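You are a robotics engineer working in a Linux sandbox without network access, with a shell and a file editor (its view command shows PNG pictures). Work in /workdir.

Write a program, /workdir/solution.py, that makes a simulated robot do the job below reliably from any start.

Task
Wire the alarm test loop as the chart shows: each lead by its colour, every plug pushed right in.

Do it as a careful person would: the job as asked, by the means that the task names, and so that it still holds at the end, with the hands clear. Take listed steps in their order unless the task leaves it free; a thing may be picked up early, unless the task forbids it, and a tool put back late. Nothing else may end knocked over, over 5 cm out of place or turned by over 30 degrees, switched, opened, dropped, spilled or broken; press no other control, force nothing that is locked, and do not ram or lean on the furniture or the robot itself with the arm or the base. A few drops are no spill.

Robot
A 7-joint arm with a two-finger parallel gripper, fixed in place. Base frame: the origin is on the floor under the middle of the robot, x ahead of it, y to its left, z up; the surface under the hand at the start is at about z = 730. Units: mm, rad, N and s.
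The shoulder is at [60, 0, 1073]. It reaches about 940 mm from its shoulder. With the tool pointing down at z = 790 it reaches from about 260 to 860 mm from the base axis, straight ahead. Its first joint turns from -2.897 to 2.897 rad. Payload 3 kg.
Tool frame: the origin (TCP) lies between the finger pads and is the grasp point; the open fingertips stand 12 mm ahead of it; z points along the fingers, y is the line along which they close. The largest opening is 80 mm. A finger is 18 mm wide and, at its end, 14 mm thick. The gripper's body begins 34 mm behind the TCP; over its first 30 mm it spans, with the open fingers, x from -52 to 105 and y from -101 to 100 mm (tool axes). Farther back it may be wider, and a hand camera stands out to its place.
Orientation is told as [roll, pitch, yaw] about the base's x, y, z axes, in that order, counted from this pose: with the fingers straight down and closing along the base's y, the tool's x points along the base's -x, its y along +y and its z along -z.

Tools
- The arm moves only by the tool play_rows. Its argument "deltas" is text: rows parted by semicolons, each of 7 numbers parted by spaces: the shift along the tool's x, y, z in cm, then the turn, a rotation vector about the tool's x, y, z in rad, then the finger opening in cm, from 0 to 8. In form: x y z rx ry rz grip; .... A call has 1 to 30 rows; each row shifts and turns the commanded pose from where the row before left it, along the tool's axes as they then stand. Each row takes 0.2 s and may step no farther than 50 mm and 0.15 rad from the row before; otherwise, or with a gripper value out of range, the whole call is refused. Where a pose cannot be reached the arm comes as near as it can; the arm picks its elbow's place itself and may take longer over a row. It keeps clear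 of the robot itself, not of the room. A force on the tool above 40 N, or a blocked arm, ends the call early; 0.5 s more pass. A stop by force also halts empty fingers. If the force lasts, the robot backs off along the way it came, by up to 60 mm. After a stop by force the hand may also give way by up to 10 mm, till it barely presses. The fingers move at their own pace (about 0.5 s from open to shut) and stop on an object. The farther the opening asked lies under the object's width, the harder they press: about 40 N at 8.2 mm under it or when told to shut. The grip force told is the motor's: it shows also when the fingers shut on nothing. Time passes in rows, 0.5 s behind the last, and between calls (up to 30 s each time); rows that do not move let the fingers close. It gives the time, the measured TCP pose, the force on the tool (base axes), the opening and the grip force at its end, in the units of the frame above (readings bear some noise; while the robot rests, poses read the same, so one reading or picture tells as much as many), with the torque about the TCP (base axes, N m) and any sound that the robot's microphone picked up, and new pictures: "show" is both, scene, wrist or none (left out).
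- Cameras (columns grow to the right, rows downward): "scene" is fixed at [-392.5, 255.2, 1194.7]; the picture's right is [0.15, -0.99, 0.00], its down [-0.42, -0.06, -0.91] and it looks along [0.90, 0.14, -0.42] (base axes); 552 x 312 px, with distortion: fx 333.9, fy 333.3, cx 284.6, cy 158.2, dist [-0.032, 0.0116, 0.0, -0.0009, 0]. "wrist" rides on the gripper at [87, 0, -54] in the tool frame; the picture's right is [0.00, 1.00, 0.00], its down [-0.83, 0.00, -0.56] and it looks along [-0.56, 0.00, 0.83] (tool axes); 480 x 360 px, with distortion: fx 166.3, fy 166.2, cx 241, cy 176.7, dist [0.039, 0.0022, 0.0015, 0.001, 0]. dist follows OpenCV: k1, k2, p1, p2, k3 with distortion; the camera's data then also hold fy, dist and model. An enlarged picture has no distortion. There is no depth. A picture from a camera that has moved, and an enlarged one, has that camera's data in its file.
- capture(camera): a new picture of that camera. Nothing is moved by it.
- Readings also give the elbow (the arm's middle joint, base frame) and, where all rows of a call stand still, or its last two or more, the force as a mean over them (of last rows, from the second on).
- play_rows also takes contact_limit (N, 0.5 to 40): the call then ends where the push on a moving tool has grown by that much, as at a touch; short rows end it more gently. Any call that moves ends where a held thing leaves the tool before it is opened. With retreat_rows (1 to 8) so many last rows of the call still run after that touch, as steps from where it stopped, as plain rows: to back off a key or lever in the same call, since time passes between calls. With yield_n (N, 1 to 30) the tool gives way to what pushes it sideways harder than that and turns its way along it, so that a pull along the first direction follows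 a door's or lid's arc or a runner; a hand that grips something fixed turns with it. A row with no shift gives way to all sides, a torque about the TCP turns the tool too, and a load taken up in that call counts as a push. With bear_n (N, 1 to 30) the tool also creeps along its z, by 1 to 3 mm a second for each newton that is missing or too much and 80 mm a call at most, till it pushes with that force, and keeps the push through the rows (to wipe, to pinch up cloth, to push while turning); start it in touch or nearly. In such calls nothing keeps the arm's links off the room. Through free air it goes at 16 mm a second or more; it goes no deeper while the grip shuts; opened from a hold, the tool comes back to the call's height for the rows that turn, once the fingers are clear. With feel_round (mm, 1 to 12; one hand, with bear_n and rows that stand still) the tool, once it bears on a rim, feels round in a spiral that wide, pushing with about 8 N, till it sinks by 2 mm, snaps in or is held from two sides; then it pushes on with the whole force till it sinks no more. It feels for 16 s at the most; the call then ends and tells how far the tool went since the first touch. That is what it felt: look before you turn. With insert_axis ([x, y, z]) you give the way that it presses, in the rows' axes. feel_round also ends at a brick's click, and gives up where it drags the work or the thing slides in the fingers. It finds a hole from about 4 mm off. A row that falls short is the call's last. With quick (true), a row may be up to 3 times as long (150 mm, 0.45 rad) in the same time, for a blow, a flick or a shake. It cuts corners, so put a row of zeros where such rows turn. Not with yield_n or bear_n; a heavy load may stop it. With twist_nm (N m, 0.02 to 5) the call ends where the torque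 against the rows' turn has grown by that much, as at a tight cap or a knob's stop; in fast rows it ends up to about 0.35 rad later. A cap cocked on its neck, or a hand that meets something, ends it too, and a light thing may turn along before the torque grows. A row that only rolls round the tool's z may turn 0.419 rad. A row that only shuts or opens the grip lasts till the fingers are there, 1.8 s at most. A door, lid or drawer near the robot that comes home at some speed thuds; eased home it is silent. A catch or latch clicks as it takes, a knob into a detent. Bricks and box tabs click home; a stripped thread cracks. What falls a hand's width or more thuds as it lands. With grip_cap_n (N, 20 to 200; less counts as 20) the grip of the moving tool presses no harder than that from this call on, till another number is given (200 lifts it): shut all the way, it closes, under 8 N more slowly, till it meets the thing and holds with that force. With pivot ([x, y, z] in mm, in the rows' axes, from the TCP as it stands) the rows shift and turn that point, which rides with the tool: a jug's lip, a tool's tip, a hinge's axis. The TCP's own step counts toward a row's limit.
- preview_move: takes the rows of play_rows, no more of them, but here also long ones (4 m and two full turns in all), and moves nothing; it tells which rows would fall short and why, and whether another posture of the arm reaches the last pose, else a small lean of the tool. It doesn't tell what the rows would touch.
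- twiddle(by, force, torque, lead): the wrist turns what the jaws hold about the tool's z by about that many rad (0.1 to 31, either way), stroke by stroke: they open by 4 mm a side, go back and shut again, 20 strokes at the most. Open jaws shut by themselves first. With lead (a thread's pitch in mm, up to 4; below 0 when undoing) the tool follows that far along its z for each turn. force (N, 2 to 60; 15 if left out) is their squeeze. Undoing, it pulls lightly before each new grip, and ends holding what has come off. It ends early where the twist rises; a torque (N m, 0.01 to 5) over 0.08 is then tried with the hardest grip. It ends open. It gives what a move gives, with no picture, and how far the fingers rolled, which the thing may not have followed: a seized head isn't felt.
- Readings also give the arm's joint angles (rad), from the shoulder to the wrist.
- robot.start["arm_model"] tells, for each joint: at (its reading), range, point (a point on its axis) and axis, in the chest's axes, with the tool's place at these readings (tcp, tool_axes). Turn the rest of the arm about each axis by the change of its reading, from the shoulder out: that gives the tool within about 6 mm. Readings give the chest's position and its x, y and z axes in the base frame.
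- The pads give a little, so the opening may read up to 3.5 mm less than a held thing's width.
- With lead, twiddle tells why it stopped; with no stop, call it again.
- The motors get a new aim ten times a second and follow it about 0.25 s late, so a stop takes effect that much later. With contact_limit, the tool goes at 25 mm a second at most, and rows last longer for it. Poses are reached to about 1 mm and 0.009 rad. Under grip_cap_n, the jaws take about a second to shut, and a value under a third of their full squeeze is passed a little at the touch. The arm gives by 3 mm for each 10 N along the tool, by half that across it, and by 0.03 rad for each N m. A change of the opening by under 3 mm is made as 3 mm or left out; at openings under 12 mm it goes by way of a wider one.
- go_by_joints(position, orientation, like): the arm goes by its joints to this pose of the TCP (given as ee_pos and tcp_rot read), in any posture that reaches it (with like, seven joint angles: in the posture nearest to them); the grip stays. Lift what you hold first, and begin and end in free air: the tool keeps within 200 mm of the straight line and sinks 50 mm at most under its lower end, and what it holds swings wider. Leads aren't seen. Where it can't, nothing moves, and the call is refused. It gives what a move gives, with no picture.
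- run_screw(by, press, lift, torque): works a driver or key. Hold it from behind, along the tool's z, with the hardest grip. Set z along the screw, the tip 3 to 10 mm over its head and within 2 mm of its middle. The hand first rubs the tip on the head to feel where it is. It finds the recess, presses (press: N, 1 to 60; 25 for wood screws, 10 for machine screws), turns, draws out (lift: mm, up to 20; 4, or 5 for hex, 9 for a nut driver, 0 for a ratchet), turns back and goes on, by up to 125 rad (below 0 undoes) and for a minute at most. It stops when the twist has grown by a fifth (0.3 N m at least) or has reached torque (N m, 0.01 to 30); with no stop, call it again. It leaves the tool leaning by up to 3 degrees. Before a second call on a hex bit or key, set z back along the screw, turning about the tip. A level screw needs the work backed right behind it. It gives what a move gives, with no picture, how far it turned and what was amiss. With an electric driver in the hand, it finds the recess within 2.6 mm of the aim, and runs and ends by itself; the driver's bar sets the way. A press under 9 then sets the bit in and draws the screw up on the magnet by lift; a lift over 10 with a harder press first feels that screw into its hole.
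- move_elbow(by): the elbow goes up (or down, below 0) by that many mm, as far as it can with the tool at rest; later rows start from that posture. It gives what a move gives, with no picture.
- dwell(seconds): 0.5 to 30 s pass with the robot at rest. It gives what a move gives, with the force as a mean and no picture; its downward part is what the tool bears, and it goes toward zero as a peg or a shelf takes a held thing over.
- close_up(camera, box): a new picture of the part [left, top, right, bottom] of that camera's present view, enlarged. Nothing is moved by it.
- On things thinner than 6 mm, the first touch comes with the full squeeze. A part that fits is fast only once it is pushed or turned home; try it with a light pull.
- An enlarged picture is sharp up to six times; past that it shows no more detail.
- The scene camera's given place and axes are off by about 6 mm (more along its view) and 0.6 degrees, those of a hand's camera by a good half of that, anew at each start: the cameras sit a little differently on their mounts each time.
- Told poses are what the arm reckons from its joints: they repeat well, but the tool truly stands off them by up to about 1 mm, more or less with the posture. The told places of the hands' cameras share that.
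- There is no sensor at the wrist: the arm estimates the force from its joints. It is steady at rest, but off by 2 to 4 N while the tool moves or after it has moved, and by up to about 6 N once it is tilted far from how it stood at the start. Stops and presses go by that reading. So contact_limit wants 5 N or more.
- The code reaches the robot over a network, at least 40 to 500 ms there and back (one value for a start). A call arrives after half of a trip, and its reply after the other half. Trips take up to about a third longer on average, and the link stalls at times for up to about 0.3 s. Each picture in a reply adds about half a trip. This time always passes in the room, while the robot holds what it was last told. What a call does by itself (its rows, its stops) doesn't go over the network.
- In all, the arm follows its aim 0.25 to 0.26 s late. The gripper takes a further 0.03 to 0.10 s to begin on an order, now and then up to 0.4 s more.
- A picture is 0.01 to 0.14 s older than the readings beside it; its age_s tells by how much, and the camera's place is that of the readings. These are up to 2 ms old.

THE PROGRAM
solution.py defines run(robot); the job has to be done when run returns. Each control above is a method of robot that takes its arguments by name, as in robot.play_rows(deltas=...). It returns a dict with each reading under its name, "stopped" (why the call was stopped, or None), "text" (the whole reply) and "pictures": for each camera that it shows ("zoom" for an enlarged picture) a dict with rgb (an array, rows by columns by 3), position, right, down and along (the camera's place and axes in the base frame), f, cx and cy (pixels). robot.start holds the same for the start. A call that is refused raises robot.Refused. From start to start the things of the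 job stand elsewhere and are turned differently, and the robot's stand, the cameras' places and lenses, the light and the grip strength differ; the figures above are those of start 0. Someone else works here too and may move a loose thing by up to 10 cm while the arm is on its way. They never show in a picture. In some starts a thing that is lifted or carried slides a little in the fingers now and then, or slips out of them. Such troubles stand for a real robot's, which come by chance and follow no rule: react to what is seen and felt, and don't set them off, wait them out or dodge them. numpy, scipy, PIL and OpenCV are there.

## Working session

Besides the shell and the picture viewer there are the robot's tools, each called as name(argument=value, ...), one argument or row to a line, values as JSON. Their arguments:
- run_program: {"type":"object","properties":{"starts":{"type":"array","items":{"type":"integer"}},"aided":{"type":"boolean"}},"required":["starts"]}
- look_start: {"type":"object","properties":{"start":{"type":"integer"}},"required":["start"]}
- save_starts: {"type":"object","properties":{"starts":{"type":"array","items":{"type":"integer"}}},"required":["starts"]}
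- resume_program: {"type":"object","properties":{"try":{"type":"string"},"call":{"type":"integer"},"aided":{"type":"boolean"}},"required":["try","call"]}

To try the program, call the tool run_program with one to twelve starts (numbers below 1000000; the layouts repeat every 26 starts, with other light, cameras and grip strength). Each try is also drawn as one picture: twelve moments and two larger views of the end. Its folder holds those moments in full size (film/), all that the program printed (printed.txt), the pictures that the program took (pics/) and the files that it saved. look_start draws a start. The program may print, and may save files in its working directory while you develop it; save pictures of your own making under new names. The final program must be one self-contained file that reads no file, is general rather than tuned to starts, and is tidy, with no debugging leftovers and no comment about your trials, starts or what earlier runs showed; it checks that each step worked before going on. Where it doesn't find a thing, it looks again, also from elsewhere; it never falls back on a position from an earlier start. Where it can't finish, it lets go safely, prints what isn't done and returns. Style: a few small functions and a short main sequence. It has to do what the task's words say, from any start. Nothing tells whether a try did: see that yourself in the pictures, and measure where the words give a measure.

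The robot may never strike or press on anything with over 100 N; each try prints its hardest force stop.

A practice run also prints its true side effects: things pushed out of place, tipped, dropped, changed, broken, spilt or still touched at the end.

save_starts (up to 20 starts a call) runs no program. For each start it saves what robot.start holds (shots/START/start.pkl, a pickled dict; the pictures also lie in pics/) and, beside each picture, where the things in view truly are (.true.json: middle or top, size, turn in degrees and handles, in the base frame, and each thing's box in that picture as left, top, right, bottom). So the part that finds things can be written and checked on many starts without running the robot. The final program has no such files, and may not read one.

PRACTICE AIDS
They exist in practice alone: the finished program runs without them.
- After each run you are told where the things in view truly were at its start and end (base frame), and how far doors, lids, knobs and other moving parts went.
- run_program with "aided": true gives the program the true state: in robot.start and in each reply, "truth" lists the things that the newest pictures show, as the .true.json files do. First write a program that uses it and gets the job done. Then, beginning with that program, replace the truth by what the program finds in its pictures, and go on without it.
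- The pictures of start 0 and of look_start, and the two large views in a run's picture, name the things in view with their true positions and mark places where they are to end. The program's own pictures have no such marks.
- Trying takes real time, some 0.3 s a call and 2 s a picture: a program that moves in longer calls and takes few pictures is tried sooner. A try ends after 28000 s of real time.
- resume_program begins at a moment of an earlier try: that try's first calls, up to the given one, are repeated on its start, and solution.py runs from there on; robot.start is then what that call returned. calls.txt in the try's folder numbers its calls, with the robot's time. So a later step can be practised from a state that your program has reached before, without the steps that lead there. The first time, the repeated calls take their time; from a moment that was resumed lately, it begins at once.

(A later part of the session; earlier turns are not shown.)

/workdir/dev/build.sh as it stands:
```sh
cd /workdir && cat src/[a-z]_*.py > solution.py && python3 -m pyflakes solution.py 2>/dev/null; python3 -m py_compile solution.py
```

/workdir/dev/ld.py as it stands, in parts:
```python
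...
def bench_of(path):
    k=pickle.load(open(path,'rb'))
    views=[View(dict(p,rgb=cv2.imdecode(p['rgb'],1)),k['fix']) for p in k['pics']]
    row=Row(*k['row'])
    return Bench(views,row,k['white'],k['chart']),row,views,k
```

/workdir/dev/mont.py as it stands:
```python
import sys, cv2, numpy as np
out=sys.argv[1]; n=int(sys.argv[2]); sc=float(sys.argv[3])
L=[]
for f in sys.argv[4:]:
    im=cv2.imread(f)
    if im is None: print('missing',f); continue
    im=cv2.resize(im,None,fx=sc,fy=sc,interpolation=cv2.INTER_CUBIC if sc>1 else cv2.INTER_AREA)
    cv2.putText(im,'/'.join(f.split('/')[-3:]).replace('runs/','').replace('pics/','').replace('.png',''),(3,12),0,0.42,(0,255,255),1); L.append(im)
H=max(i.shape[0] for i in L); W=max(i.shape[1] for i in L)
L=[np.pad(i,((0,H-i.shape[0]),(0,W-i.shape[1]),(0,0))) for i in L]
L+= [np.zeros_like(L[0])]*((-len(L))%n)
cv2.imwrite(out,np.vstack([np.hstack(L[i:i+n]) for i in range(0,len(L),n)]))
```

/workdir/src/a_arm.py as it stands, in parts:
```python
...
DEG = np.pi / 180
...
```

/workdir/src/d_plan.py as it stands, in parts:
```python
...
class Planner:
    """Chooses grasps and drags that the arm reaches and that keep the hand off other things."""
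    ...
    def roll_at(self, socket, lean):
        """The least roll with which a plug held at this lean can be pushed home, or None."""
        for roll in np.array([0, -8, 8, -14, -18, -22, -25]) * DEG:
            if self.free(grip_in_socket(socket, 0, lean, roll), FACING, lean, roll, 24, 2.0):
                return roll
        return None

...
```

```bash
cd /workdir && cat src/e_job.py src/z_debug.py; cat solution.py | tail -60
```

```text
# ---------------------------------------------------------------- looking and getting about

class Lookout:
    """The arm in the row's frame, and what its camera finds."""

    def __init__(self, robot):
        self.arm = Arm(robot)
        self.row = self.chart = self.white = None

    def here(self):
        return self.row.to_row(self.arm.aim[0])

    def go(self, at, yaw=FACING, lean=0.0, roll=0.0, **options):
        return self.arm.move(self.row.pose(at, yaw, lean, roll), **options)

    def sweep(self, at, yaw, lean, **options):
        """Ease straight there, the hand turning the way that its last joint allows."""
        arm, row, start = self.arm, self.row, self.here()
        first = arm.unwound(arm.aim[0], yaw_of(arm.aim[1])) - row.angle
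        last = arm.unwound(row.to_base(at), yaw + row.angle) - row.angle
        return arm.move(*[row.pose(start + (at - start) * t, first + (last - first) * t, lean)
                          for t in np.sin(np.linspace(0, np.pi / 2, 21)[1:]) ** 2], **options)

    def rise(self, height=HIGH, **options):
        """Straight up, and back from the devices."""
        (pos, rot), (x, y, z) = self.arm.aim, self.here()
        return z > height - 1 or self.arm.move((pos + UP * min(45, height - z), rot),
                                               (self.row.to_base([x, min(y, -70), height]), rot), **options)

    def fly(self, at, yaw=FACING, lean=0.0, roll=0.0):
        """With an empty hand: up, across by the joints, and down to the pose."""
        self.rise()
        above = self.row.pose([at[0], min(at[1], -70), max(at[2], HIGH)], yaw, lean)
        if not (self.arm.swing_to(*above) or self.arm.move(above)):
            return False
        return at[2] >= HIGH or self.go(at, yaw, lean, roll)

    def find_row(self):
        arm = self.arm
        for x, y, yaw in ((410, 380, 90), (300, 330, 90), (520, 330, 90), (450, 200, 45), (450, 0, 0), (410, -380, -90)):
            pose = np.array([x, y, BENCH_TOP + 270]), tool(yaw * DEG, 10 * DEG)
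            if arm.swing_to(*pose) or arm.move(pose):
                self.row = spot_row(arm.look(), yaw * DEG)
                if self.row and self.calibrate():
                    return True
        return False

    def calibrate(self):
        """Fit the row and the camera's mounting to close views of the sockets."""
        sightings = []
        for at, yaw, lean in (((-190, -80, 125), 135, 0), ((-190, -60, 90), 90, 0), ((-130, -80, 125), 45, 5),
                              ((130, -80, 125), 45, 15), ((150, -60, 100), 90, 25), ((130, -80, 125), 135, 5)):
            if self.go(at, yaw * DEG, lean * DEG) if sightings else self.fly(at, yaw * DEG, lean * DEG):
                view = self.arm.look()
                sightings.append((view.picture, socket_marks(view, self.row, 9)))
        if sum(len(marks) for _, marks in sightings) < 15:
            return False
        self.row, self.arm.fix, misfit = fit_row(sightings, self.row)
        log('row', self.row.numbers, self.arm.fix[:3], misfit)
        return misfit < 2

    def find_chart(self):
        for x, y, z, lean in ((0, -70, 260, 45), (0, -110, 230, 45), (60, -90, 300, 40), (-40, -130, 300, 50)):
            if self.fly((x, y, z), FACING, lean * DEG):
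                self.chart = read_chart(self.arm.look([90, 20, 390, 245]), self.row)
                if self.chart:
                    return True
        return False

    def survey(self, aside=0):
        """Look over the whole bench; aside moves the viewpoints."""
        views, xs = [], [-275, -35, 205]
        for x in xs[::-1] if self.here()[0] > 0 else xs:
            at = (x - aside, -95 - abs(aside) / 2, HIGH)
            self.go(at, lean=-10 * DEG) if views else self.fly(at, lean=-10 * DEG)
            views.append(self.arm.look([90, 0, 390, 225]))
        if self.white is None:
            self.white = np.median(views[1].rgb.reshape(-1, 3), axis=0)
        dump(self, views)
        return Bench(views, self.row, self.white, self.chart)

    def look_again(self, plug):
        """The plug as it shows from close by, or None if it no longer lies there."""
        row, start = self.row, np.r_[plug.at[:2], plug.yaw]
        view = self.arm.look_at(row.to_base(plug.at), 4.5)
        mask = paint(cv2.GaussianBlur(view.rgb, (0, 0), 1), self.white, DIMMEST * 0.1, 0.3) == plug.colour
        (x, y, yaw), filled = fit_barrel(view, mask, lambda p: (row.to_base([*p[:2], RADIUS]), heading(p[2] + row.angle)),
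                                         [start], [2, 2, 0.08])
        log('again', np.r_[x, y, yaw] - start, filled)
        if filled < 0.8 or np.hypot(x - start[0], y - start[1]) > 12:
            return None
        return Plug(plug.colour, np.array([x, y, RADIUS]), yaw)

    def look_in_hand(self, colour, held):
        """The barrel's middle in the tool frame and the lean that makes it level, with the view."""
        pos, rot = self.arm.pos, self.arm.rot
        view = self.arm.look_at(pos + rot @ (held[:3] + [-11, 0, 0]), 4)
        rgb = cv2.GaussianBlur(view.rgb, (0, 0), 1) + 2.0
        grey = np.median((rgb / rgb.mean(-1, keepdims=True)).reshape(-1, 3), axis=0)
        mask = paint(rgb, 150 * grey, DIMMEST * 0.1, 0.3) == colour
        starts = [held + [x, 0, z, lean] for x, z, lean in product((0, -5, 5), (0, -3, 3), (0, -0.15, 0.15))]
        found, filled = fit_barrel(view, mask, lambda p: (pos + rot @ p[:3], rot @ [-np.cos(p[3]), 0, np.sin(p[3])]),
                                   starts, [1.5, 0.5, 1, 0.04])
        log('in hand', found[:3], found[3] / DEG, 'was', held[:3], held[3] / DEG, filled)
        return (found if filled > 0.8 else None), view


# ---------------------------------------------------------------- handling the leads

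ENTERED = 18.0
ASIDE = Plug(None, np.array([-230.0, -135.0, RADIUS]), np.pi)


class Hand(Lookout):
    """The moves that the job is made of. Each tells whether it worked."""

    def __init__(self, robot):
        super().__init__(robot)
        self.fast = set()

    def holding(self):
        return self.arm.opening == 0 and 10.5 < self.arm.gap < 14.2

    def approach(self, at, yaw, lean, opening, roll=0.0):
        self.rise()
        self.arm.jaws(opening)
        return self.fly(at + HOVER * UP, yaw, lean, roll)

    def close_on(self, at, yaw, lean, roll=0.0):
        """Come down round a barrel and grip it."""
        opening = self.arm.opening
        if not (self.go(at + 18 * UP, yaw, lean, roll) and self.go(at, yaw, lean, roll, step=4, contact_limit=10)):
            return False
        log('down', self.row.to_row(self.arm.pos) - at, self.arm.force)
        self.arm.jaws(0)
        log('gap', self.arm.gap)
        if not self.holding():
            self.arm.jaws(opening)
        return self.holding()

    def drag(self, drag):
        """Set the shut fingers on a cord and draw it along the bench."""
        return (self.approach(drag.at, drag.yaw, drag.lean, 0) and self.go(drag.at + 12 * UP, drag.yaw, drag.lean)
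                and self.go(drag.at, drag.yaw, drag.lean, step=3)
                and self.go(drag.at + drag.shift, drag.yaw, drag.lean, step=10))

    def pick(self, plug, grasp):
        """Take a plug that lies on the bench; gives the TCP's height over its axis, or None."""
        seen = self.approach(grasp.at, grasp.yaw, grasp.lean, grasp.opening) and self.look_again(plug)
        if seen and self.close_on(grasp.at + seen.at - plug.at,
                                  grasp.yaw + np.clip(wrap(seen.yaw - plug.yaw), -0.06, 0.06), grasp.lean):
            return self.row.to_row(self.arm.pos)[2] - RADIUS
        return None

    def take_seated(self, grasp):
        return (self.approach(grasp.at, FACING, grasp.lean, grasp.opening, grasp.roll)
                and self.close_on(grasp.at, FACING, grasp.lean, grasp.roll))

    def hoist(self):
        """Lift the held lead until it hangs clear of all others."""
        top = np.array([np.clip(self.here()[0], -220, 100), -115, HOIST])
        yaw = 0 if np.cos(yaw_of(self.arm.aim[1]) - self.row.angle) > 0 else np.pi
        return self.rise(CARRY, step=18) and self.sweep(top, yaw, LEANS[0], contact_limit=14)

    def lay(self, landing):
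        """Lay the hanging lead on top of the others, its far plug at the landing."""
        path, yaw = laying_path(landing)
        return (self.sweep(path[0], yaw, LEANS[0])
                and self.arm.move(*[self.row.pose(at, yaw, LEANS[0]) for at in path], step=14))

    def poised(self, target, held, roll, depth):
        """The pose that holds the plug level, its tip that deep in the socket at target."""
        rot = tool(self.row.angle + FACING, held[3], roll)
        return target + (depth - HALF - PIN) * self.row.inward - rot @ held[:3], rot

    def carry(self, socket, held, roll):
        """Bring the held plug before the socket."""
        before = self.poised(self.row.sockets[socket], held, roll, -40)
        return (self.rise(CARRY, step=18)
                and self.sweep(np.r_[self.row.to_row(before[0])[:2], CARRY], FACING, held[3], step=18)
                and self.arm.move(before, step=18) and self.holding())

    def insert(self, planner, socket, held, roll):
        """Line the held plug up with the socket, push it home and let go."""
        arm, row = self.arm, self.row
        for _ in range(3):
            held, view = self.look_in_hand(self.chart[socket], held)
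            if held is None or not (self.holding() and 0 < held[3] < 35 * DEG):
                return False
            seen = see_socket(view, row, socket, 4)
            target = row.sockets[socket] if seen is None else seen
            log('socket', None if seen is None else seen - row.sockets[socket])
            deepest = [depth for depth in (ENTERED, PIN) if planner.free(
                row.to_row(self.poised(target, held, roll, depth)[0]), FACING, held[3], roll, 20, 1.0)]
            if not deepest:
                log('no room')
                return False
            snaps = arm.snaps
            if self.enter(target, held, roll):
                if PIN in deepest:
                    self.push_home(-row.to_row(arm.pos + arm.rot @ held[:3])[1] - HALF, snaps)
                if arm.snaps > snaps:
                    self.fast.add(socket)
                self.let_go()
                return True
            if not arm.move((arm.pos - 25 * row.inward, arm.aim[1]), self.poised(target, held, roll, -40), step=10):
                return False
        return False

    def enter(self, target, held, roll):
        """Bring the pin well into the hole; feel for it if it meets the rim."""
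        arm, inward = self.arm, self.row.inward

        def depth():
            return (arm.pos + arm.rot @ held[:3] - target) @ inward + HALF + PIN

        if not arm.move(self.poised(target, held, roll, -7), step=12):
            return False
        arm.move(self.poised(target, held, roll, ENTERED), step=1.6, contact_limit=16)
        log('entered', depth(), arm.force)
        if depth() < 11 and arm.move(self.poised(target, held, roll, min(depth(), 0) - 1), step=3):
            arm.move(arm.aim, arm.aim, bear_n=10, feel_round=5, insert_axis=(arm.aim[1].T @ inward).tolist())
            arm.aim = arm.pos, arm.rot
            log('felt', depth(), arm.force, arm.reply['stopped'], arm.reply.get('heard'))
        return depth() > 11 and self.holding()

    def push_home(self, gap, snaps):
        """Push the held plug, which stands out by gap, until it has snapped in or will go no deeper."""
        arm, inward = self.arm, self.row.inward
        start, rot = arm.aim
        start = start + ((arm.pos - start) @ inward) * inward
        for beyond in (4, 6, 8, 10, 12, 14):
            arm.move((start + (gap + beyond) * inward, rot), step=2, contact_limit=24)
            log('push', beyond, gap - (arm.pos - start) @ inward, arm.force, arm.reply.get('heard'), arm.reply['stopped'])
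            if arm.reply['stopped'] or -arm.force @ inward > (15 if arm.snaps > snaps else 26):
                return True
        return arm.snaps > snaps

    def let_go(self):
        """Take the load off, then open."""
        self.arm.move((self.arm.pos, self.arm.aim[1]))
        self.arm.jaws(24)

    def put_down(self, at, yaw):
        """Lay what the hand may still hold on the bench, and open."""
        log('failed', self.arm.reply['stopped'])
        if self.arm.opening == 0 and self.arm.gap > 2:
            self.rise(CARRY, step=18)
            self.sweep(np.r_[at[:2], CARRY], yaw, LEANS[0], step=18)
            self.go(np.r_[at[:2], 24], yaw, LEANS[0], step=5, contact_limit=8)
        self.arm.jaws(30)

    def plug_in(self, planner, socket, grasp, height, landing):
        """Take the held plug to its socket; with a landing, lay the lead out anew on the way."""
        held = np.r_[tool(0, grasp.lean).T @ [-hold_point(grasp.lean), 0, -height], grasp.lean]
        if ((landing is None or self.hoist() and self.lay(landing)) and self.carry(socket, held, grasp.roll)
                and self.insert(planner, socket, held, grasp.roll)):
            return True
        if landing and self.holding() and self.hoist() and self.lay(ASIDE):
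            self.put_down(ASIDE.at + [410, 0, 0], 0)
        else:
            self.put_down(np.minimum(grasp.at, [300, -90, 0]), grasp.yaw)
        return False

    def wire(self, planner, plug, grasp, socket, landing=None):
        height = self.pick(plug, grasp)
        return height is not None and self.plug_in(planner, socket, grasp, height, landing)

    def begin_anew(self, planner, grasp, socket, landing):
        """Pull out a lead's first plug, so that its second can be laid in a better place."""
        if not self.take_seated(grasp):
            return False
        self.fast.discard(socket)
        if not self.go(grasp.at - [0, PIN + 25, 0], FACING, grasp.lean, grasp.roll, step=3):
            self.arm.jaws(grasp.opening)
            return False
        log('pulled', self.arm.gap, self.arm.reply.get('heard'))
        return self.plug_in(planner, socket, grasp, DEEP + tip_drop(grasp.lean) - RADIUS, landing)

    def press_in(self, grasp, socket, gap):
        """Take hold of a plug that is not right in, and push it home."""
        if not self.take_seated(grasp):
            return False
        if self.push_home(max(gap, 0), self.arm.snaps):
            self.fast.add(socket)
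        self.let_go()
        return socket in self.fast


# ---------------------------------------------------------------- the job

MOST_STEPS = 26
HOME_WITHIN = 1.5


class Job(Hand):
    """Chooses the next move from what a survey shows."""

    def __init__(self, robot):
        super().__init__(robot)
        self.chance = np.random.default_rng(0)
        self.misses, self.presses = Counter(), Counter()

    def undone(self, bench):
        """The sockets whose plug is not both seen to be right in and heard or felt to be."""
        return [s for s in range(len(self.chart))
                if bench.plugged.get(s, PIN) > HOME_WITHIN or s not in self.fast]

    def first_moves(self, planner, colour, sockets):
        """(cost, move) for a loose lead. Those near the devices or the bench's edge come first."""
        plugs = [p for p in planner.bench.plugs if p.colour == colour]
        landings = list(planner.landings(colour, sockets))
        if not (plugs and landings):
            return
        cost, socket, landing = min(landings, key=lambda option: option[0])
        out = -np.array([p.at[1] for p in plugs])
        cost = 0.4 * cost + min((out.mean() - 100) / 7, (250 - out.max()) / 12)
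        grasps = [planner.grasp(plug, socket) for plug in plugs]
        for plug, grasp in zip(plugs, grasps):
            if grasp:
                yield cost + grasp.cost, partial(self.wire, planner, plug, grasp, socket, landing)
            drag = (self.misses[colour] > 1 or not any(grasps)) and planner.drag(plug)
            if drag:
                yield cost + 4 + 0.3 * drag.cost, partial(self.drag, drag)

    def second_moves(self, planner, colour, sockets):
        """(cost, move) for a lead with one plug in; it is finished before another is begun."""
        taken, free = sorted(sockets, key=lambda s: s not in planner.bench.plugged)
        for plug in planner.bench.plugs:
            grasp = plug.colour == colour and planner.grasp(plug, free)
            if grasp:
                yield grasp.cost - 60 + 4 * self.misses[colour], partial(self.wire, planner, plug, grasp, free)
        landings = [option for option in planner.landings(colour, sockets) if option[1] == taken]
        grasp = planner.regrasp(taken)
        if grasp and landings:
            yield -51, partial(self.begin_anew, planner, grasp, taken, min(landings, key=lambda option: option[0])[2])

    def step(self, bench):
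        """Make the most promising move; False if the survey offers none."""
        planner, options = Planner(self.arm, self.row, bench, self.chance), []
        for socket in self.undone(bench):
            grasp = socket in bench.plugged and self.presses[socket] < 3 and planner.regrasp(socket)
            if grasp:
                self.presses[socket] += 1
                draw(bench, partial(self.press_in, grasp, socket, bench.plugged[socket]))
                self.press_in(grasp, socket, bench.plugged[socket])
                return True
        for colour in range(len(COLOURS)):
            sockets = [s for s, c in enumerate(self.chart) if c == colour]
            count = sum(s in bench.plugged for s in sockets)
            if count < 2:
                moves = (self.second_moves if count else self.first_moves)(planner, colour, sockets)
                options += [(cost + 3 * self.misses[colour] * self.chance.random(), colour, move) for cost, move in moves]
        if not options:
            return False
        _, colour, move = min(options, key=lambda option: option[0])
        draw(bench, move)
        self.misses[colour] = 0 if move() else self.misses[colour] + 1
        return True


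def run(robot):
    job = Job(robot)
    if not (job.find_row() and job.find_chart()):
        print('Not done: the sockets or the chart could not be made out.')
        return
    bench = job.survey()
    for count in range(MOST_STEPS):
        if not job.undone(bench):
            break
        bench = job.survey(0 if job.step(bench) else (40, -30, 20, -50)[count % 4])
    draw(bench)
    for socket in job.undone(bench):
        print('Not done: the %s plug for socket %d from the left is not right in.' % (COLOURS[job.chart[socket]], socket + 1))


# debugging aids
import os, pickle
_n = [0]; _arm = []; _f = open('log.txt', 'w')
_init = Arm.__init__
def _i(self, robot): _arm.append(self); _init(self, robot)
Arm.__init__ = _i
def log(*a):
    f = lambda v: ('%.2f' % v if isinstance(v, float) else '[' + ' '.join('%.1f' % u for u in v) + ']' if isinstance(v, np.ndarray) else str(v))
    print('%.0f' % _arm[0].reply['time'], *map(f, a), file=_f, flush=True)
def dump(job, views):
    pics = [dict(v.picture, rgb=cv2.imencode('.png', v.rgb)[1]) for v in views]
    pickle.dump(dict(pics=pics, row=job.row.numbers, fix=job.arm.fix, white=job.white, chart=job.chart), open('s%02d.pkl' % _n[0], 'wb'))
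def draw(bench, move=None):
    im = bench.rgb.copy(); P = lambda q: tuple(int(round(u)) for u in q[:2] - CELLS[0, 0, :2])
    for p in bench.plugs: cv2.line(im, P(p.at), P(p.at + 44 * heading(p.yaw)), (255, 0, 255), 1)
    name = move.func.__name__.upper() if move else 'END'; words = []
    for a in move.args if move else ():
        if isinstance(a, Plug):
            words += [COLOURS[a.colour], a.at[:2], a.yaw / DEG]
            if not any(a is p for p in bench.plugs): cv2.line(im, P(a.at), P(a.at + 44 * heading(a.yaw)), (0, 255, 255), 1); cv2.circle(im, P(a.at), 8, (0, 255, 255), 1)
        elif isinstance(a, (Grasp, Drag)):
            o = getattr(a, 'opening', 0) / 2
            for s in (-1, 1):
                q = a.at + np.array([[-7, s * o, 0], [11, s * o, 0], [11, s * (o + 15), 0], [-7, s * (o + 15), 0]]) @ frame(a.yaw)
                cv2.polylines(im, [np.array([P(u) for u in q])], True, (255, 255, 255), 1)
            if isinstance(a, Drag): cv2.arrowedLine(im, P(a.at), P(a.at + a.shift), (255, 255, 255), 1); words += [a.at, np.array(a[2:4]) / DEG, a.shift]
            else: words += ['c%.1f z%.0f' % (a.cost, a.at[2]), np.array(a[2:5]) / DEG, a.opening]
        elif not isinstance(a, Planner): words.append(a)
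    log('#%d' % _n[0], name, *words)
    if not move: log('gaps', np.array([bench.plugged.get(s, 99) for s in range(10)]))
    im = np.ascontiguousarray(im[::-1, :, ::-1]); cv2.putText(im, '%d %s t=%.0f' % (_n[0], name, _arm[0].reply['time']), (3, 284), 0, .6, (0, 255, 255), 2)
    cv2.imwrite('b%02d.png' % _n[0], im); _n[0] += 1
_note = Arm.note
def _nt(self, reply):
    _note(self, reply)
    odd = {k: v for k, v in reply.items() if k.startswith('out of') or (k == 'stopped' and v) or (k == 'heard' and v != 'snap')}
    if odd: log('!!!', str(odd).replace('the force on the tool passed its limit', 'F').replace('the commanded pose is now the measured one', '').replace('(the readings are from after the stop)', '')[:200], self.pos, self.force)
Arm.note = _nt
            if self.reply['stopped'] or any(key.startswith('out of reach') for key in self.reply):
                self.aim = self.pos, self.rot
                return False
        return True

    def swing_to(self, pos, rot):
        """Go by the joints, to the posture with the elbow up and the wrist unflipped."""
        ray = pos - self.shoulder
        azimuth = np.arctan2(ray[1], ray[0])
        like = [azimuth, 0.4, 0.0, 2.1, 0.0, 0.9, azimuth - self.unwound(pos, yaw_of(rot))]
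        angles = Rotation.from_matrix(rot @ TOOL_DOWN).as_euler('xyz')
        try:
            self.note(self.robot.go_by_joints(position=pos.tolist(), orientation=angles.tolist(), like=like))
        except self.robot.Refused:
            return False
        arrived = not self.reply['stopped'] and np.linalg.norm(self.pos - pos) < 5
        self.aim = (pos, rot) if arrived else (self.pos, self.rot)
        return arrived

    def unwound(self, pos, yaw):
        """The yaw, counted from the middle of the last joint's range there without crossing its ends."""
        middle = np.arctan2(*(pos - self.shoulder)[1::-1]) + 45 * DEG
        return middle + wrap(yaw - middle)

    def within_reach(self, pos, rot, spare=0.0):
        """Whether the pose leaves the elbow a little bent and the last joint short of its ends."""
        ray = pos - 207 * rot[:, 2] - self.shoulder
        along = ray @ rot[:, 2]
        spin = wrap(yaw_of(rot) - np.arctan2(ray[1], ray[0]) - 45 * DEG)
        return np.hypot(along, np.sqrt(ray @ ray - along ** 2) - 88) < 708 - spare and abs(spin) < 150 * DEG

    def jaws(self, opening):
        self.opening = opening
        self.move(self.aim, self.aim)

    def look(self, box=None):
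        if box is None:
            return View(self.robot.capture(camera='wrist')['pictures']['wrist'], self.fix)
        reply = self.robot.close_up(camera='wrist', box=[int(b) for b in box])
        return View(reply['pictures']['zoom'], self.fix)

    def look_at(self, point, zoom):
        """An enlarged picture with the point as near its middle as can be."""
        full = np.array(self.lens['rgb'].shape[1::-1])
        size = np.round(full / zoom)
        middle = View(self.lens, self.fix).project(self.rot.T @ (point - self.pos))
        corner = np.clip(np.round(middle - size / 2), 0, full - size)
        return self.look([*corner, *(corner + size)])

def run(robot):
    arm = Arm(robot); arm.opening = 0
    Y = np.array([0, 1.0, 0]); p0 = arm.pos.copy()
    def show(tag): print(tag, (arm.pos - p0).round(1), 'aim', (arm.aim[0] - p0).round(1), arm.force.round(1), np.round(arm.reply['wrist_torque'], 2), arm.reply.get('heard'), str(arm.reply['stopped'])[:30])
    arm.move(arm.aim, arm.aim); show('rest'); zero = arm.force
    for k in range(12):
        f = arm.force - zero
        side = f * [1, 0, 1] * 0.15
        ahead = np.clip((22 + f[1]) / 3.0, 0, 3)
        arm.move((arm.aim[0] + side + ahead * Y, arm.aim[1]), step=2); show('own %d' % k)
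        if arm.snaps: break
```

```bash
cd /workdir && sh dev/build.sh; cat dev/sum.py dev/ld.py; ls runs/020_start22 | head -60; python3 dev/sum.py 020_start22 | head -5; sed -n 1,140p runs/020_start22/log.txt | cut -c1-170
```

```text
import sys,glob,re
for d in sorted(glob.glob(f'/workdir/runs/{sys.argv[1]}'+('' if 'start' in sys.argv[1] else '_start*')),key=lambda d:int(d.split('start')[-1])):
    L=((open(d+'/log.txt').read() if glob.glob(d+'/log.txt') else '')+open(d+'/printed.txt').read()).split('\n')
    c=lambda w:sum(w in l for l in L)
    print(d.split('/')[-1],' '.join(f'{w.lower()} {c(w)}' for w in ('WIRE','DRAG','BEGIN','PRESS','failed','felt','!!!') if c(w)),'|',[l for l in L if l][-1][:110])
    if len(sys.argv)>2:
        for l in L:
            if re.search(sys.argv[2],l): print('   ',l[:200])
import pickle, json, glob, sys
for f in sorted(glob.glob('/workdir/src/[a-y]_*.py')): exec(open(f).read())
def log(*a): pass
def bench_of(path):
    k=pickle.load(open(path,'rb'))
    views=[View(dict(p,rgb=cv2.imdecode(p['rgb'],1)),k['fix']) for p in k['pics']]
    row=Row(*k['row'])
    return Bench(views,row,k['white'],k['chart']),row,views,k
b00.png
b01.png
b02.png
b03.png
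b04.png
b05.png
b06.png
b07.png
b08.png
b09.png
b10.png
b11.png
b12.png
b13.png
b14.png
b15.png
b16.png
b17.png
b18.png
calls.txt
film
film.png
log.txt
pics
printed.txt
s00.pkl
s01.pkl
s02.pkl
s03.pkl
s04.pkl
s05.pkl
s06.pkl
s07.pkl
s08.pkl
s09.pkl
s10.pkl
s11.pkl
s12.pkl
s13.pkl
s14.pkl
s15.pkl
s16.pkl
s17.pkl
s18.pkl
solution.py
020_start22 wire 11 drag 1 press 6 failed 1 !!! 4 | Not done: the blue plug for socket 9 from the left is not right in.
17 row [460.4 519.2 730.0 -0.0] [0.2 -1.1 -5.1] 0.43
29 seat 9 10.71 4.65 0.56
29 #0 DRAG [-100.9 -78.6 14.6] [105.0 6.0] [28.3 -28.3 0.0]
48 seat 9 10.31 0.47 0.58
48 #1 WIRE orange [-120.5 -115.0] -146.28 c5.1 z19 [-146.3 20.0 -18.0] 26 9 orange [-86.6 -158.0] -162.54
56 again [0.6 -0.3 0.0] 1.00
58 down [0.5 0.0 0.2] [0.7 -0.1 0.0]
59 gap 12.00
98 in hand [-2.1 0.6 14.0] 19.04 was [-0.9 0.0 13.7] 20.00 0.99
98 socket [-0.7 0.0 0.1]
103 entered 17.17 [-1.7 -3.8 0.6]
106 push 4 4.73 [-10.2 -23.7 3.0] None None
106 push 6 -2.37 [-4.0 -11.4 -0.1] None None
107 push 8 -4.87 [-1.9 -9.3 -1.3] snap None
108 push 10 -5.77 [-3.5 -12.2 0.1] None None
109 push 12 -5.77 [-8.7 -18.2 1.8] None None
118 #2 WIRE orange [-67.0 -169.0] -180.00 c2.7 z18 [-180.0 10.0 0.0] 26 4
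126 again [0.3 -1.1 -0.0] 1.00
129 down [0.3 -0.1 0.4] [1.5 -0.2 0.5]
130 gap 12.20
137 in hand [-3.5 0.4 13.0] 7.02 was [-1.9 0.0 12.2] 10.00 0.97
137 socket [-0.3 0.0 0.4]
142 entered 17.80 [-2.0 -4.7 1.2]
145 push 4 -1.10 [-2.1 -9.9 -1.2] None None
145 push 6 -3.20 [-2.7 -10.0 -1.2] snap None
146 push 8 -3.40 [-3.9 -14.4 1.1] None None
147 push 10 -3.60 [-4.5 -19.2 1.0] None None
158 #3 WIRE yellow [291.9 -195.5] 6.63 c1.4 z15 [6.6 10.0 0.0] 26 1 yellow [78.8 -164.0] -21.75
164 again [-0.3 0.0 -0.0] 1.00
167 down [0.8 0.5 0.8] [-0.7 -0.7 -0.4]
168 gap 12.50
208 in hand [0.2 -0.3 8.7] 9.35 was [-2.4 0.0 9.4] 10.00 0.98
208 socket [-0.1 0.0 0.2]
213 entered 16.65 [0.9 -2.0 1.2]
216 !!! {'stopped': "stopped in row 9: the force on the tool changed by as much as was asked; the commanded pose now lies on the row's line, as far along as the tool got"
216 push 4 4.75 [-0.2 5.0 1.0] None stopped in row 9: the force on the tool changed by as much as was asked; the commanded pose now lies on the row's line, as far along a
225 seat 1 4.88 -0.16 0.99
225 #4 PRESS_IN c0.0 z39 [90.0 10.0 0.0] 24 1 4.88
234 down [-0.3 0.2 0.1] [0.5 0.3 1.8]
235 gap 12.50
236 push 4 -0.73 [-1.0 -13.1 4.2] snap None
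237 push 6 -0.73 [-0.9 -18.3 5.4] None None
246 #5 WIRE yellow [132.0 -173.0] 0.00 c2.7 z18 [0.0 10.0 0.0] 26 2
253 again [1.7 0.5 0.0] 1.00
256 down [0.0 0.4 0.3] [-0.6 0.0 1.2]
257 gap 12.20
266 in hand [-3.4 0.4 13.6] 6.97 was [-1.8 0.0 12.4] 10.00 0.98
266 socket [-0.4 0.0 0.4]
271 entered 17.53 [-1.4 -6.1 0.0]
274 push 4 -1.63 [-2.9 -11.2 -0.3] None None
275 push 6 -3.53 [-2.1 -11.2 -0.3] snap None
275 push 8 -3.63 [-2.5 -15.3 1.3] None None
287 #6 WIRE blue [-262.0 -199.0] -180.00 c1.8 z16 [-180.0 15.0 0.0] 26 8 blue [-100.2 -164.0] -159.51
294 again [0.6 -0.8 0.0] 1.00
296 down [0.5 0.5 0.1] [1.4 0.7 1.8]
298 gap 12.50
336 in hand [-1.8 0.3 8.0] 7.37 was [-2.4 0.0 9.5] 15.00 0.99
336 socket None
336 no room
366 failed None
385 #7 WIRE red [-308.7 -95.9] -172.80 c6.7 z15 [-208.8 10.0 0.0] 40 0 red [84.6 -164.0] -18.36
392 again [0.4 -0.6 0.0] 1.00
395 down [-0.5 -0.1 0.8] [0.7 -0.2 2.4]
396 gap 12.80
432 in hand [3.6 0.3 8.1] 7.64 was [-2.3 0.0 9.5] 10.00 0.97
432 socket [-0.4 0.0 0.3]
437 entered 16.82 [3.1 -3.5 1.7]
439 push 4 0.08 [2.0 -11.0 2.6] snap None
440 push 6 -0.02 [2.2 -19.4 6.7] None None
450 #8 WIRE red [68.1 -175.1] 4.90 c2.7 z18 [4.9 10.0 0.0] 26 5
457 again [0.3 0.3 0.0] 0.99
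460 down [0.7 0.3 0.6] [-0.5 -0.3 2.2]
461 gap 12.20
468 in hand [-2.9 0.4 14.2] 7.40 was [-1.8 0.0 12.5] 10.00 0.99
468 socket [-0.3 0.0 0.2]
474 entered 14.61 [-1.8 -9.0 0.5]
476 push 4 -0.01 [-3.0 -10.8 -1.5] None None
477 push 6 -2.21 [-1.6 -11.0 -1.4] snap None
478 push 8 -3.81 [-1.9 -12.4 -0.8] None None
479 push 10 -3.81 [-3.5 -18.6 0.7] None None
488 #9 WIRE green [-254.0 -140.0] -180.00 c1.4 z15 [-180.0 10.0 0.0] 26 6 green [-287.1 -122.0] -167.88
495 again [-0.5 -1.0 0.0] 0.98
498 down [0.3 0.4 0.2] [1.2 0.4 1.6]
499 gap 12.80
537 in hand [-4.5 0.5 10.7] 10.52 was [-2.5 0.0 8.8] 10.00 0.97
537 socket [-0.4 0.0 0.4]
542 entered 14.78 [-5.0 -9.1 0.6]
545 push 4 -0.68 [-6.4 -10.7 1.0] None None
546 push 6 -2.68 [-5.2 -10.4 0.8] snap None
546 push 8 -2.78 [-9.4 -17.9 3.4] None None
556 #10 WIRE green [-271.1 -127.5] 165.99 c1.4 z15 [166.0 10.0 0.0] 26 3
563 again [0.0 -0.7 0.0] 0.97
566 down [-0.4 0.2 0.1] [1.2 0.7 1.0]
567 gap 12.80
574 in hand [-2.6 -0.0 8.8] 9.91 was [-2.5 0.0 8.7] 10.00 0.94
574 socket [-0.4 0.0 0.2]
579 entered 16.91 [1.7 -2.8 1.5]
582 push 4 -0.91 [0.8 -7.6 1.2] snap None
582 push 6 -1.41 [0.5 -10.9 1.7] None None
583 push 8 -1.51 [-2.0 -16.8 4.0] None None
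593 #11 WIRE blue [-253.3 -184.9] 165.54 c1.8 z16 [165.5 15.0 0.0] 26 8 blue [-102.4 -158.0] -160.53
600 again [-0.5 -0.5 0.0] 1.00
603 down [-0.0 0.2 -0.1] [2.2 -0.5 1.2]
604 gap 12.50
642 in hand [-1.1 0.3 8.7] 12.24 was [-2.5 0.0 9.3] 15.00 0.99
642 socket [-0.4 0.0 0.5]
648 entered 16.35 [0.9 -3.9 0.3]
656 seat 8 13.08 -0.52 0.98
656 #12 PRESS_IN c0.0 z40 [90.0 15.0 0.0] 24 8 13.08
665 down [0.6 0.8 -0.2] [1.6 0.2 0.9]
666 gap 12.50
668 !!! {'stopped': "stopped in row 7: the force on the tool changed by as much as was asked; the commanded pose now lies on the row's line, as far along as the tool got"
668 push 4 10.38 [-0.1 -2.1 1.6] None stopped in row 7: the force on the tool changed by as much as was asked; the commanded pose now lies on the row's line, as far along
678 seat 8 10.17 -0.14 0.98
678 #13 PRESS_IN c0.0 z40 [90.0 15.0 0.0] 24 8 10.17
688 down [-0.1 0.3 0.2] [0.4 -0.7 1.4]
689 gap 12.80
690 !!! {'stopped': "stopped in row 7: the force on the tool changed by as much as was asked; the commanded pose now lies on the row's line, as far along as the tool got"
690 push 4 9.77 [-2.5 -3.2 3.4] None stopped in row 7: the force on the tool changed by as much as was asked; the commanded pose now lies on the row's line, as far along 
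699 seat 8 9.68 -0.75 0.98
699 #14 PRESS_IN c0.0 z40 [90.0 15.0 0.0] 24 8 9.68
708 down [-0.2 0.4 0.3] [-0.5 -0.1 3.1]
709 gap 12.50
711 !!! {'stopped': "stopped in row 7: the force on the tool changed by as much as was asked; the commanded pose now lies on the row's line, as far along as the tool got"
711 push 4 9.68 [-0.6 -1.9 2.9] None stopped in row 7: the force on the tool changed by as much as was asked; the commanded pose now lies on the row's line, as far along 
720 seat 8 9.62 -0.30 0.99
720 #15 WIRE blue [-118.2 -172.7] 152.70 c2.6 z18 [152.7 10.0 0.0] 26 7
726 again [-0.0 -0.5 0.0] 1.00
729 down [-0.6 0.4 0.1] [0.8 0.5 0.5]
730 gap 12.50
739 in hand [-1.9 0.3 12.6] 6.45 was [-1.9 0.0 12.0] 10.00 0.98
739 socket [-0.5 0.0 0.1]
744 entered 17.16 [-0.2 -4.4 1.0]
746 push 4 -0.56 [-0.7 -10.6 2.2] snap None
747 push 6 -2.16 [-3.0 -12.8 3.6] None None
748 push 8 -2.16 [-4.8 -17.6 4.6] None None
757 seat 8 9.73 -0.27 0.99
763 seat 6 0.76 0.29 0.92
763 seat 8 10.79 0.14 0.98
770 seat 8 9.67 -0.26 0.98
```

View /workdir/start0/pics/000_scene.png

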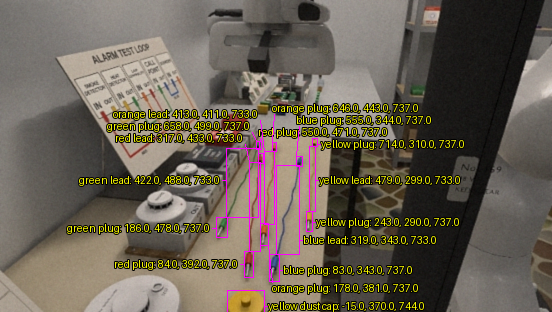

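```bash
cd /workdir && python3 dev/sum.py 020 | cut -c1-200; grep -h -A3 "entered" runs/020_*/log.txt | grep -h -E "entered|felt" | awk '{ if ($2=="felt" || $3<13) print }' | cut -c1-150; echo; grep -h "in hand" runs/020_*/log.txt | sed 's/[][]//g' | awk '{printf "%.0f/%.0f ", $7-$12, $4-$9}'; echo; grep -h -B3 "no room" runs/020_*/log.txt | cut -c1-120 | grep -v "^--"
```

```text
020_start3 wire 10 drag 1 press 1 felt 1 !!! 3 | 666 gaps [-0.3 -1.1 -1.1 -0.5 -1.1 -0.6 -0.2 -1.1 -1.4 -1.1]
020_start8 wire 15 press 2 failed 4 !!! 1 | 1238 gaps [-1.0 -1.5 -1.6 -1.0 -2.0 -1.1 0.5 -2.4 -2.5 -1.4]
020_start12 wire 12 drag 2 press 4 failed 1 felt 1 !!! 5 | 1026 gaps [-0.2 -1.1 -1.1 -0.4 -1.4 -0.8 -1.0 -2.3 -2.7 -2.3]
020_start15 wire 11 drag 2 press 1 failed 1 felt 1 !!! 3 | 819 gaps [-0.6 -1.4 -1.5 -0.8 -1.4 -0.8 -0.8 -2.0 -2.3 -1.7]
020_start17 wire 10 drag 1 press 2 felt 2 !!! 5 | 666 gaps [-0.3 -0.9 -0.9 -0.4 -1.2 -0.9 -0.1 -1.8 -1.8 -0.8]
020_start18 wire 10 drag 3 press 1 !!! 1 | 652 gaps [0.2 -0.3 -0.3 -0.0 -0.9 -0.5 -0.1 -1.3 -1.5 -1.2]
020_start19 wire 10 drag 2 press 3 felt 1 !!! 4 | 764 gaps [-0.7 -1.4 -1.3 -0.8 -1.3 -0.9 -0.8 -1.9 -2.1 -1.6]
020_start21 wire 3 drag 3 begin 20 !!! 20 | Not done: the orange plug for socket 10 from the left is not right in.
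020_start22 wire 11 drag 1 press 6 failed 1 !!! 4 | Not done: the blue plug for socket 9 from the left is not right in.
020_start23 wire 13 drag 2 press 2 failed 1 felt 1 !!! 4 | 846 gaps [-0.2 -0.7 -0.7 -0.4 -1.2 -0.6 -0.1 -1.0 -1.3 -0.6]
983 entered 2.04 [-0.4 -3.0 0.4]
1002 felt 2.15 [-0.7 -9.4 0.1] None None
244 entered 3.80 [3.1 -0.4 1.8]
249 felt 20.39 [1.0 -4.6 1.6] stopped in row 2: it sank and bears again, or is held from two sides; the commanded pose is now the measured one None
108 entered -0.05 [-0.1 -0.4 1.5]
114 felt 17.34 [-0.5 -5.8 1.3] stopped in row 2: it sank and bears again, or is held from two sides; the commanded pose is now the measured one None
557 entered 2.78 [-1.5 -0.5 -1.1]
563 felt 18.48 [-1.1 -5.8 -1.2] stopped in row 2: it sank and bears again, or is held from two sides; the commanded pose is now the measured one None
213 entered 4.93 [1.1 -0.7 1.3]
222 felt 20.36 [-1.8 -7.8 0.4] stopped in row 2: it sank and bears again, or is held from two sides; the commanded pose is now the measured one None
340 entered 5.36 [-1.1 -1.2 -0.1]
347 felt 12.27 [-1.1 -6.6 -0.3] stopped in row 2: it sank and bears again, or is held from two sides; the commanded pose is now the measured one None
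345 entered 10.48 [-1.4 -3.5 0.4]
351 felt 17.48 [-2.2 -6.6 0.1] stopped in row 2: it sank and bears again, or is held from two sides; the commanded pose is now the measured one None

-9/-2 -5/-1 2/-1 -8/7 -2/-0 -2/-4 -1/-0 -3/-1 -2/-2 -2/-3 -2/-1 17/4 -10/0 -14/-0 -1/2 -3/-2 -1/1 -2/-0 -2/-0 -7/-0 -1/0 -2/1 -2/-3 -2/-3 -0/0 -3/-1 -2/-1 -3/-0 -7/0 -2/-1 -3/-3 -2/-1 -9/1 -2/-0 -1/1 -2/0 -2/-2 -1/-0 -3/-0 -2/-0 -2/-3 2/1 -1/-0 3/-4 -9/-14 -4/-3 -4/-4 -3/-1 -1/-1 -2/-3 -2/-4 -3/-4 -3/-2 -2/-5 -1/-2 -2/-3 -3/-4 -2/-4 -2/-5 -2/-4 -2/-4 -2/-5 -2/-3 -2/-4 -2/-4 -2/-4 -2/-4 -1/-4 -2/-4 -2/-4 -2/-4 -2/-4 -2/-3 -2/-4 -2/-4 -1/-4 -2/-5 -1/-1 -3/-2 -1/3 -3/-2 -8/1 -2/6 -3/-1 1/-2 -0/-0 -3/1 -4/0 -7/-3 -3/-5 -9/-2 1/-4 -12/-4 -4/-2 -3/-1 -1/-7 -4/-1 -24/-5 -3/-2 -2/-2 -3/-1 -2/-1 -1/1 -2/-1 1/3 -2/-0 -1/1 -4/-1 0/-0 0/-2 -3/-2 -3/-0 -6/-1 -4/-1 -1/-2 -8/-2 -5/-3 1/0 -6/-1 -1/0 -1/-2 -6/-3 -7/-3 7/5 6/1 
379 gap 13.00
420 in hand [4.3 1.5 -3.6] 2.07 was [-2.4 0.0 9.4] 10.00 0.91
420 socket None
420 no room
298 gap 12.50
336 in hand [-1.8 0.3 8.0] 7.37 was [-2.4 0.0 9.5] 15.00 0.99
336 socket None
336 no room
177 gap 12.80
216 in hand [-3.8 0.3 10.5] 9.45 was [-2.5 0.0 9.2] 15.00 0.98
216 socket None
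216 no room
620 gap 12.80
658 in hand [-3.0 0.3 10.0] 8.77 was [-2.4 0.0 9.7] 15.00 0.97
658 socket None
658 no room
885 gap 12.10
926 in hand [-4.5 0.8 15.2] 9.03 was [-1.5 0.0 12.9] 15.00 0.99
926 socket None
926 no room
994 gap 12.50
1034 in hand [-4.4 0.6 14.9] 8.29 was [-1.4 0.0 13.2] 15.00 0.98
1034 socket None
1034 no room
```

```bash
cd /workdir && cat runs/021_start22/printed.txt | head -20; python3 dev/mont.py dev/m.png 2 0.8 runs/020_start21/b0[0-7].png
```

```text
rest [0. 0. 0.] aim [0. 0. 0.] [0.9 0.  0.8] [0.05 0.28 0.11] None None
own 0 [0.1 0.4 0.2] aim [0. 3. 0.] [-2.4 -6.5  1.9] [-0.01  0.29  0.14] None None
own 1 [0.1 1.1 0.4] aim [-0.5  6.   0.2] [ -3.5 -11.5   2.4] [-0.06  0.3   0.18] None None
own 2 [0.1 2.1 0.4] aim [-1.2  9.   0.4] [ -3.2 -15.2   3.2] [0.01 0.36 0.23] None None
own 3 [-0.1  3.   0.3] aim [-1.8 11.2  0.7] [ -4.2 -19.4   4.9] [-0.02  0.34  0.3 ] None None
own 4 [-0.5  6.4  0.4] aim [-2.5 12.1  1.4] [ 1.8 -9.5 -0.1] [-0.23  0.22  0.07] None None
own 5 [-0.3  9.2  0.2] aim [-2.4 15.1  1.2] [  0.6 -10.8   0.9] [-0.19  0.21  0.07] None None
own 6 [-0.3 12.9  0.4] aim [-2.4 18.1  1.2] [ -0.7 -10.1   0.9] [-0.11  0.24  0.1 ] snap None
```

View /workdir/dev/m.png

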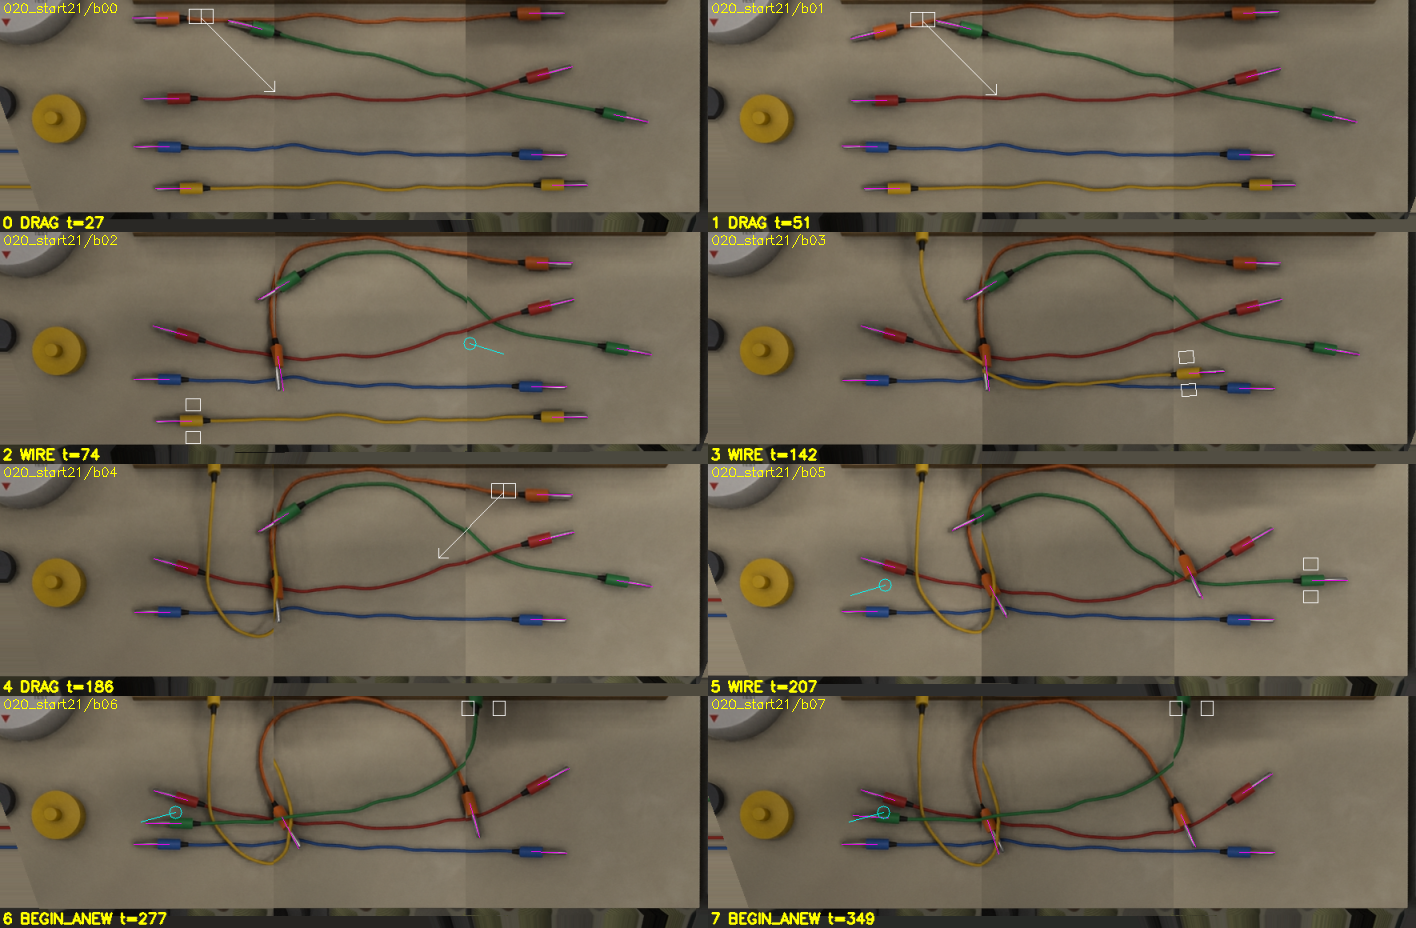

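```bash
cd /workdir && grep -h " row " runs/020_*/log.txt runs/012_*/printed.txt 2>/dev/null | cut -c1-60 | head -24; cat > dev/t_roll.py <<'E'
exec(open('/workdir/dev/ld.py').read())
class A(Arm):
    def __init__(s): s.shoulder=np.array([60,0,1073.])
bench,row,views,k=bench_of('runs/020_start22/s12.pkl')
print(bench.plugged.keys())
for ox,oy in ((360,520),(460,520),(410,550),(410,570),(460,570)):
    row=Row(ox,oy,730,0)
    print(ox,oy)
    for s in range(10):
        b=copy(bench); b.plugged={t:0 for t in range(10) if t!=s}
        p=Planner(A(),row,b,None)
        out=[]
        for lean in (-4,0,2,4,6,8,10,15,20,25,30):
            r=p.roll_at(s,lean*DEG); out.append('  . ' if r is None else '%4.0f'%(r/DEG))
        print('  ',s,''.join(out))
E
python3 dev/t_roll.py
```

```text
21 row [460.2 518.5 730.0 -0.0] [0.7 -1.7 -0.6] 0.40
143 !!! {'stopped': "stopped in row 16: the force on the too
146 !!! {'stopped': "stopped in row 7: the force on the tool
146 push 4 15.94 [-4.4 -5.5 0.7] None stopped in row 7: the 
174 !!! {'stopped': "stopped in row 7: the force on the tool
174 push 4 22.76 [-0.2 -2.3 1.9] None stopped in row 7: the 
201 !!! {'stopped': "stopped in row 7: the force on the tool
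201 push 4 21.68 [-0.2 -4.5 0.2] None stopped in row 7: the 
983 !!! {'stopped': "stopped in row 12: the force on the too
20 row [459.7 519.2 730.0 -0.0] [2.6 -3.0 1.1] 0.40
244 !!! {'stopped': "stopped in row 13: the force on the too
249 !!! {'stopped': 'stopped in row 2: it sank and bears aga
249 felt 20.39 [1.0 -4.6 1.6] stopped in row 2: it sank and 
251 !!! {'stopped': "stopped in row 6: the force on the tool
251 push 4 5.11 [2.8 4.8 0.6] None stopped in row 6: the for
19 row [359.8 519.3 730.0 -0.0] [-0.2 0.3 -1.6] 0.41
108 !!! {'stopped': "stopped in row 11: the force on the too
114 !!! {'stopped': 'stopped in row 2: it sank and bears aga
114 felt 17.34 [-0.5 -5.8 1.3] stopped in row 2: it sank and
557 !!! {'stopped': "stopped in row 12: the force on the too
563 !!! {'stopped': 'stopped in row 2: it sank and bears aga
563 felt 18.48 [-1.1 -5.8 -1.2] stopped in row 2: it sank an
585 !!! {'stopped': "stopped in row 8: the force on the tool
585 push 4 4.57 [2.7 6.9 0.9] None stopped in row 8: the for
dict_keys([0, 1, 2, 3, 4, 5, 6, 8, 9])
360 520
   0   .   .    0   0   0   0   0   0   0   0   0
   1   .   .    0   0   0   0   0   0   0   0   0
   2   .   .    0   0   0   0   0   0   0   0   0
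   3   .   .    0   0   0   0   0   0   0   0   0
   4   .   .    0   0   0   0   0   0   0   0   0
   5   .   .    0   0   0   0   0   0   0   0   0
   6   .   .    0   0   0   0   0   0   0   0   0
   7   .   .    0   0   0   0   0   0   0   0   0
   8   .   .   .   .   .   .   .    0   0   0   0
   9   .   .   .   .   .   .   .    0   0   0   0
460 520
   0   .   .    0   0   0   0   0   0   0   0   0
   1   .   .    0   0   0   0   0   0   0   0   0
   2   .   .    0   0   0   0   0   0   0   0   0
   3   .   .    0   0   0   0   0   0   0   0   0
   4   .   .    0   0   0   0   0   0   0   0   0
   5   .   .    0   0   0   0   0   0   0   0   0
   6   .   .    0   0   0   0   0   0   0   0   0
   7   .   .    0   0   0   0   0   0   0   0   0
   8   .   .   .   .   .   .   .    0   0   0   0
   9   .   .   .   .   .   .   .   .  -18 -14 -14
410 550
   0   .   .    0   0   0   0   0   0   0   0   0
   1   .   .    0   0   0   0   0   0   0   0   0
   2   .   .    0   0   0   0   0   0   0   0   0
   3   .   .    0   0   0   0   0   0   0   0   0
   4   .   .    0   0   0   0   0   0   0   0   0
   5   .   .    0   0   0   0   0   0   0   0   0
   6   .   .    0   0   0   0   0   0   0   0   0
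   7   .   .    0   0   0   0   0   0   0   0   0
   8   .   .   .   .   .   .   .    0   0   0   0
   9   .   .   .   .   .   .   .   -8  -8  -8   0
410 570
   0   .   .    0   0   0   0   0   0   0   0   0
   1   .   .    0   0   0   0   0   0   0   0   0
   2   .   .    0   0   0   0   0   0   0   0   0
   3   .   .    0   0   0   0   0   0   0   0   0
   4   .   .    0   0   0   0   0   0   0   0   0
   5   .   .    0   0   0   0   0   0   0   0   0
   6   .   .    0   0   0   0   0   0   0   0   0
   7   .   .    0   0   0   0   0   0   0   0   0
   8   .   .   .   .   .   .   .    0   0   0   0
   9   .   .   .   .   .   .   .   .  -14  -8  -8
460 570
   0   .   .    0   0   0   0   0   0   0   0   0
   1   .   .    0   0   0   0   0   0   0   0   0
   2   .   .    0   0   0   0   0   0   0   0   0
   3   .   .    0   0   0   0   0   0   0   0   0
   4   .   .    0   0   0   0   0   0   0   0   0
   5   .   .    0   0   0   0   0   0   0   0   0
   6   .   .    0   0   0   0   0   0   0   0   0
   7   .   .    0   0   0   0   0   0   0   0   0
   8   .   .   .   .   .   .   .  -14  -8  -8  -8
   9   .   .   .   .   .   .   .   .   .   .   . 
```

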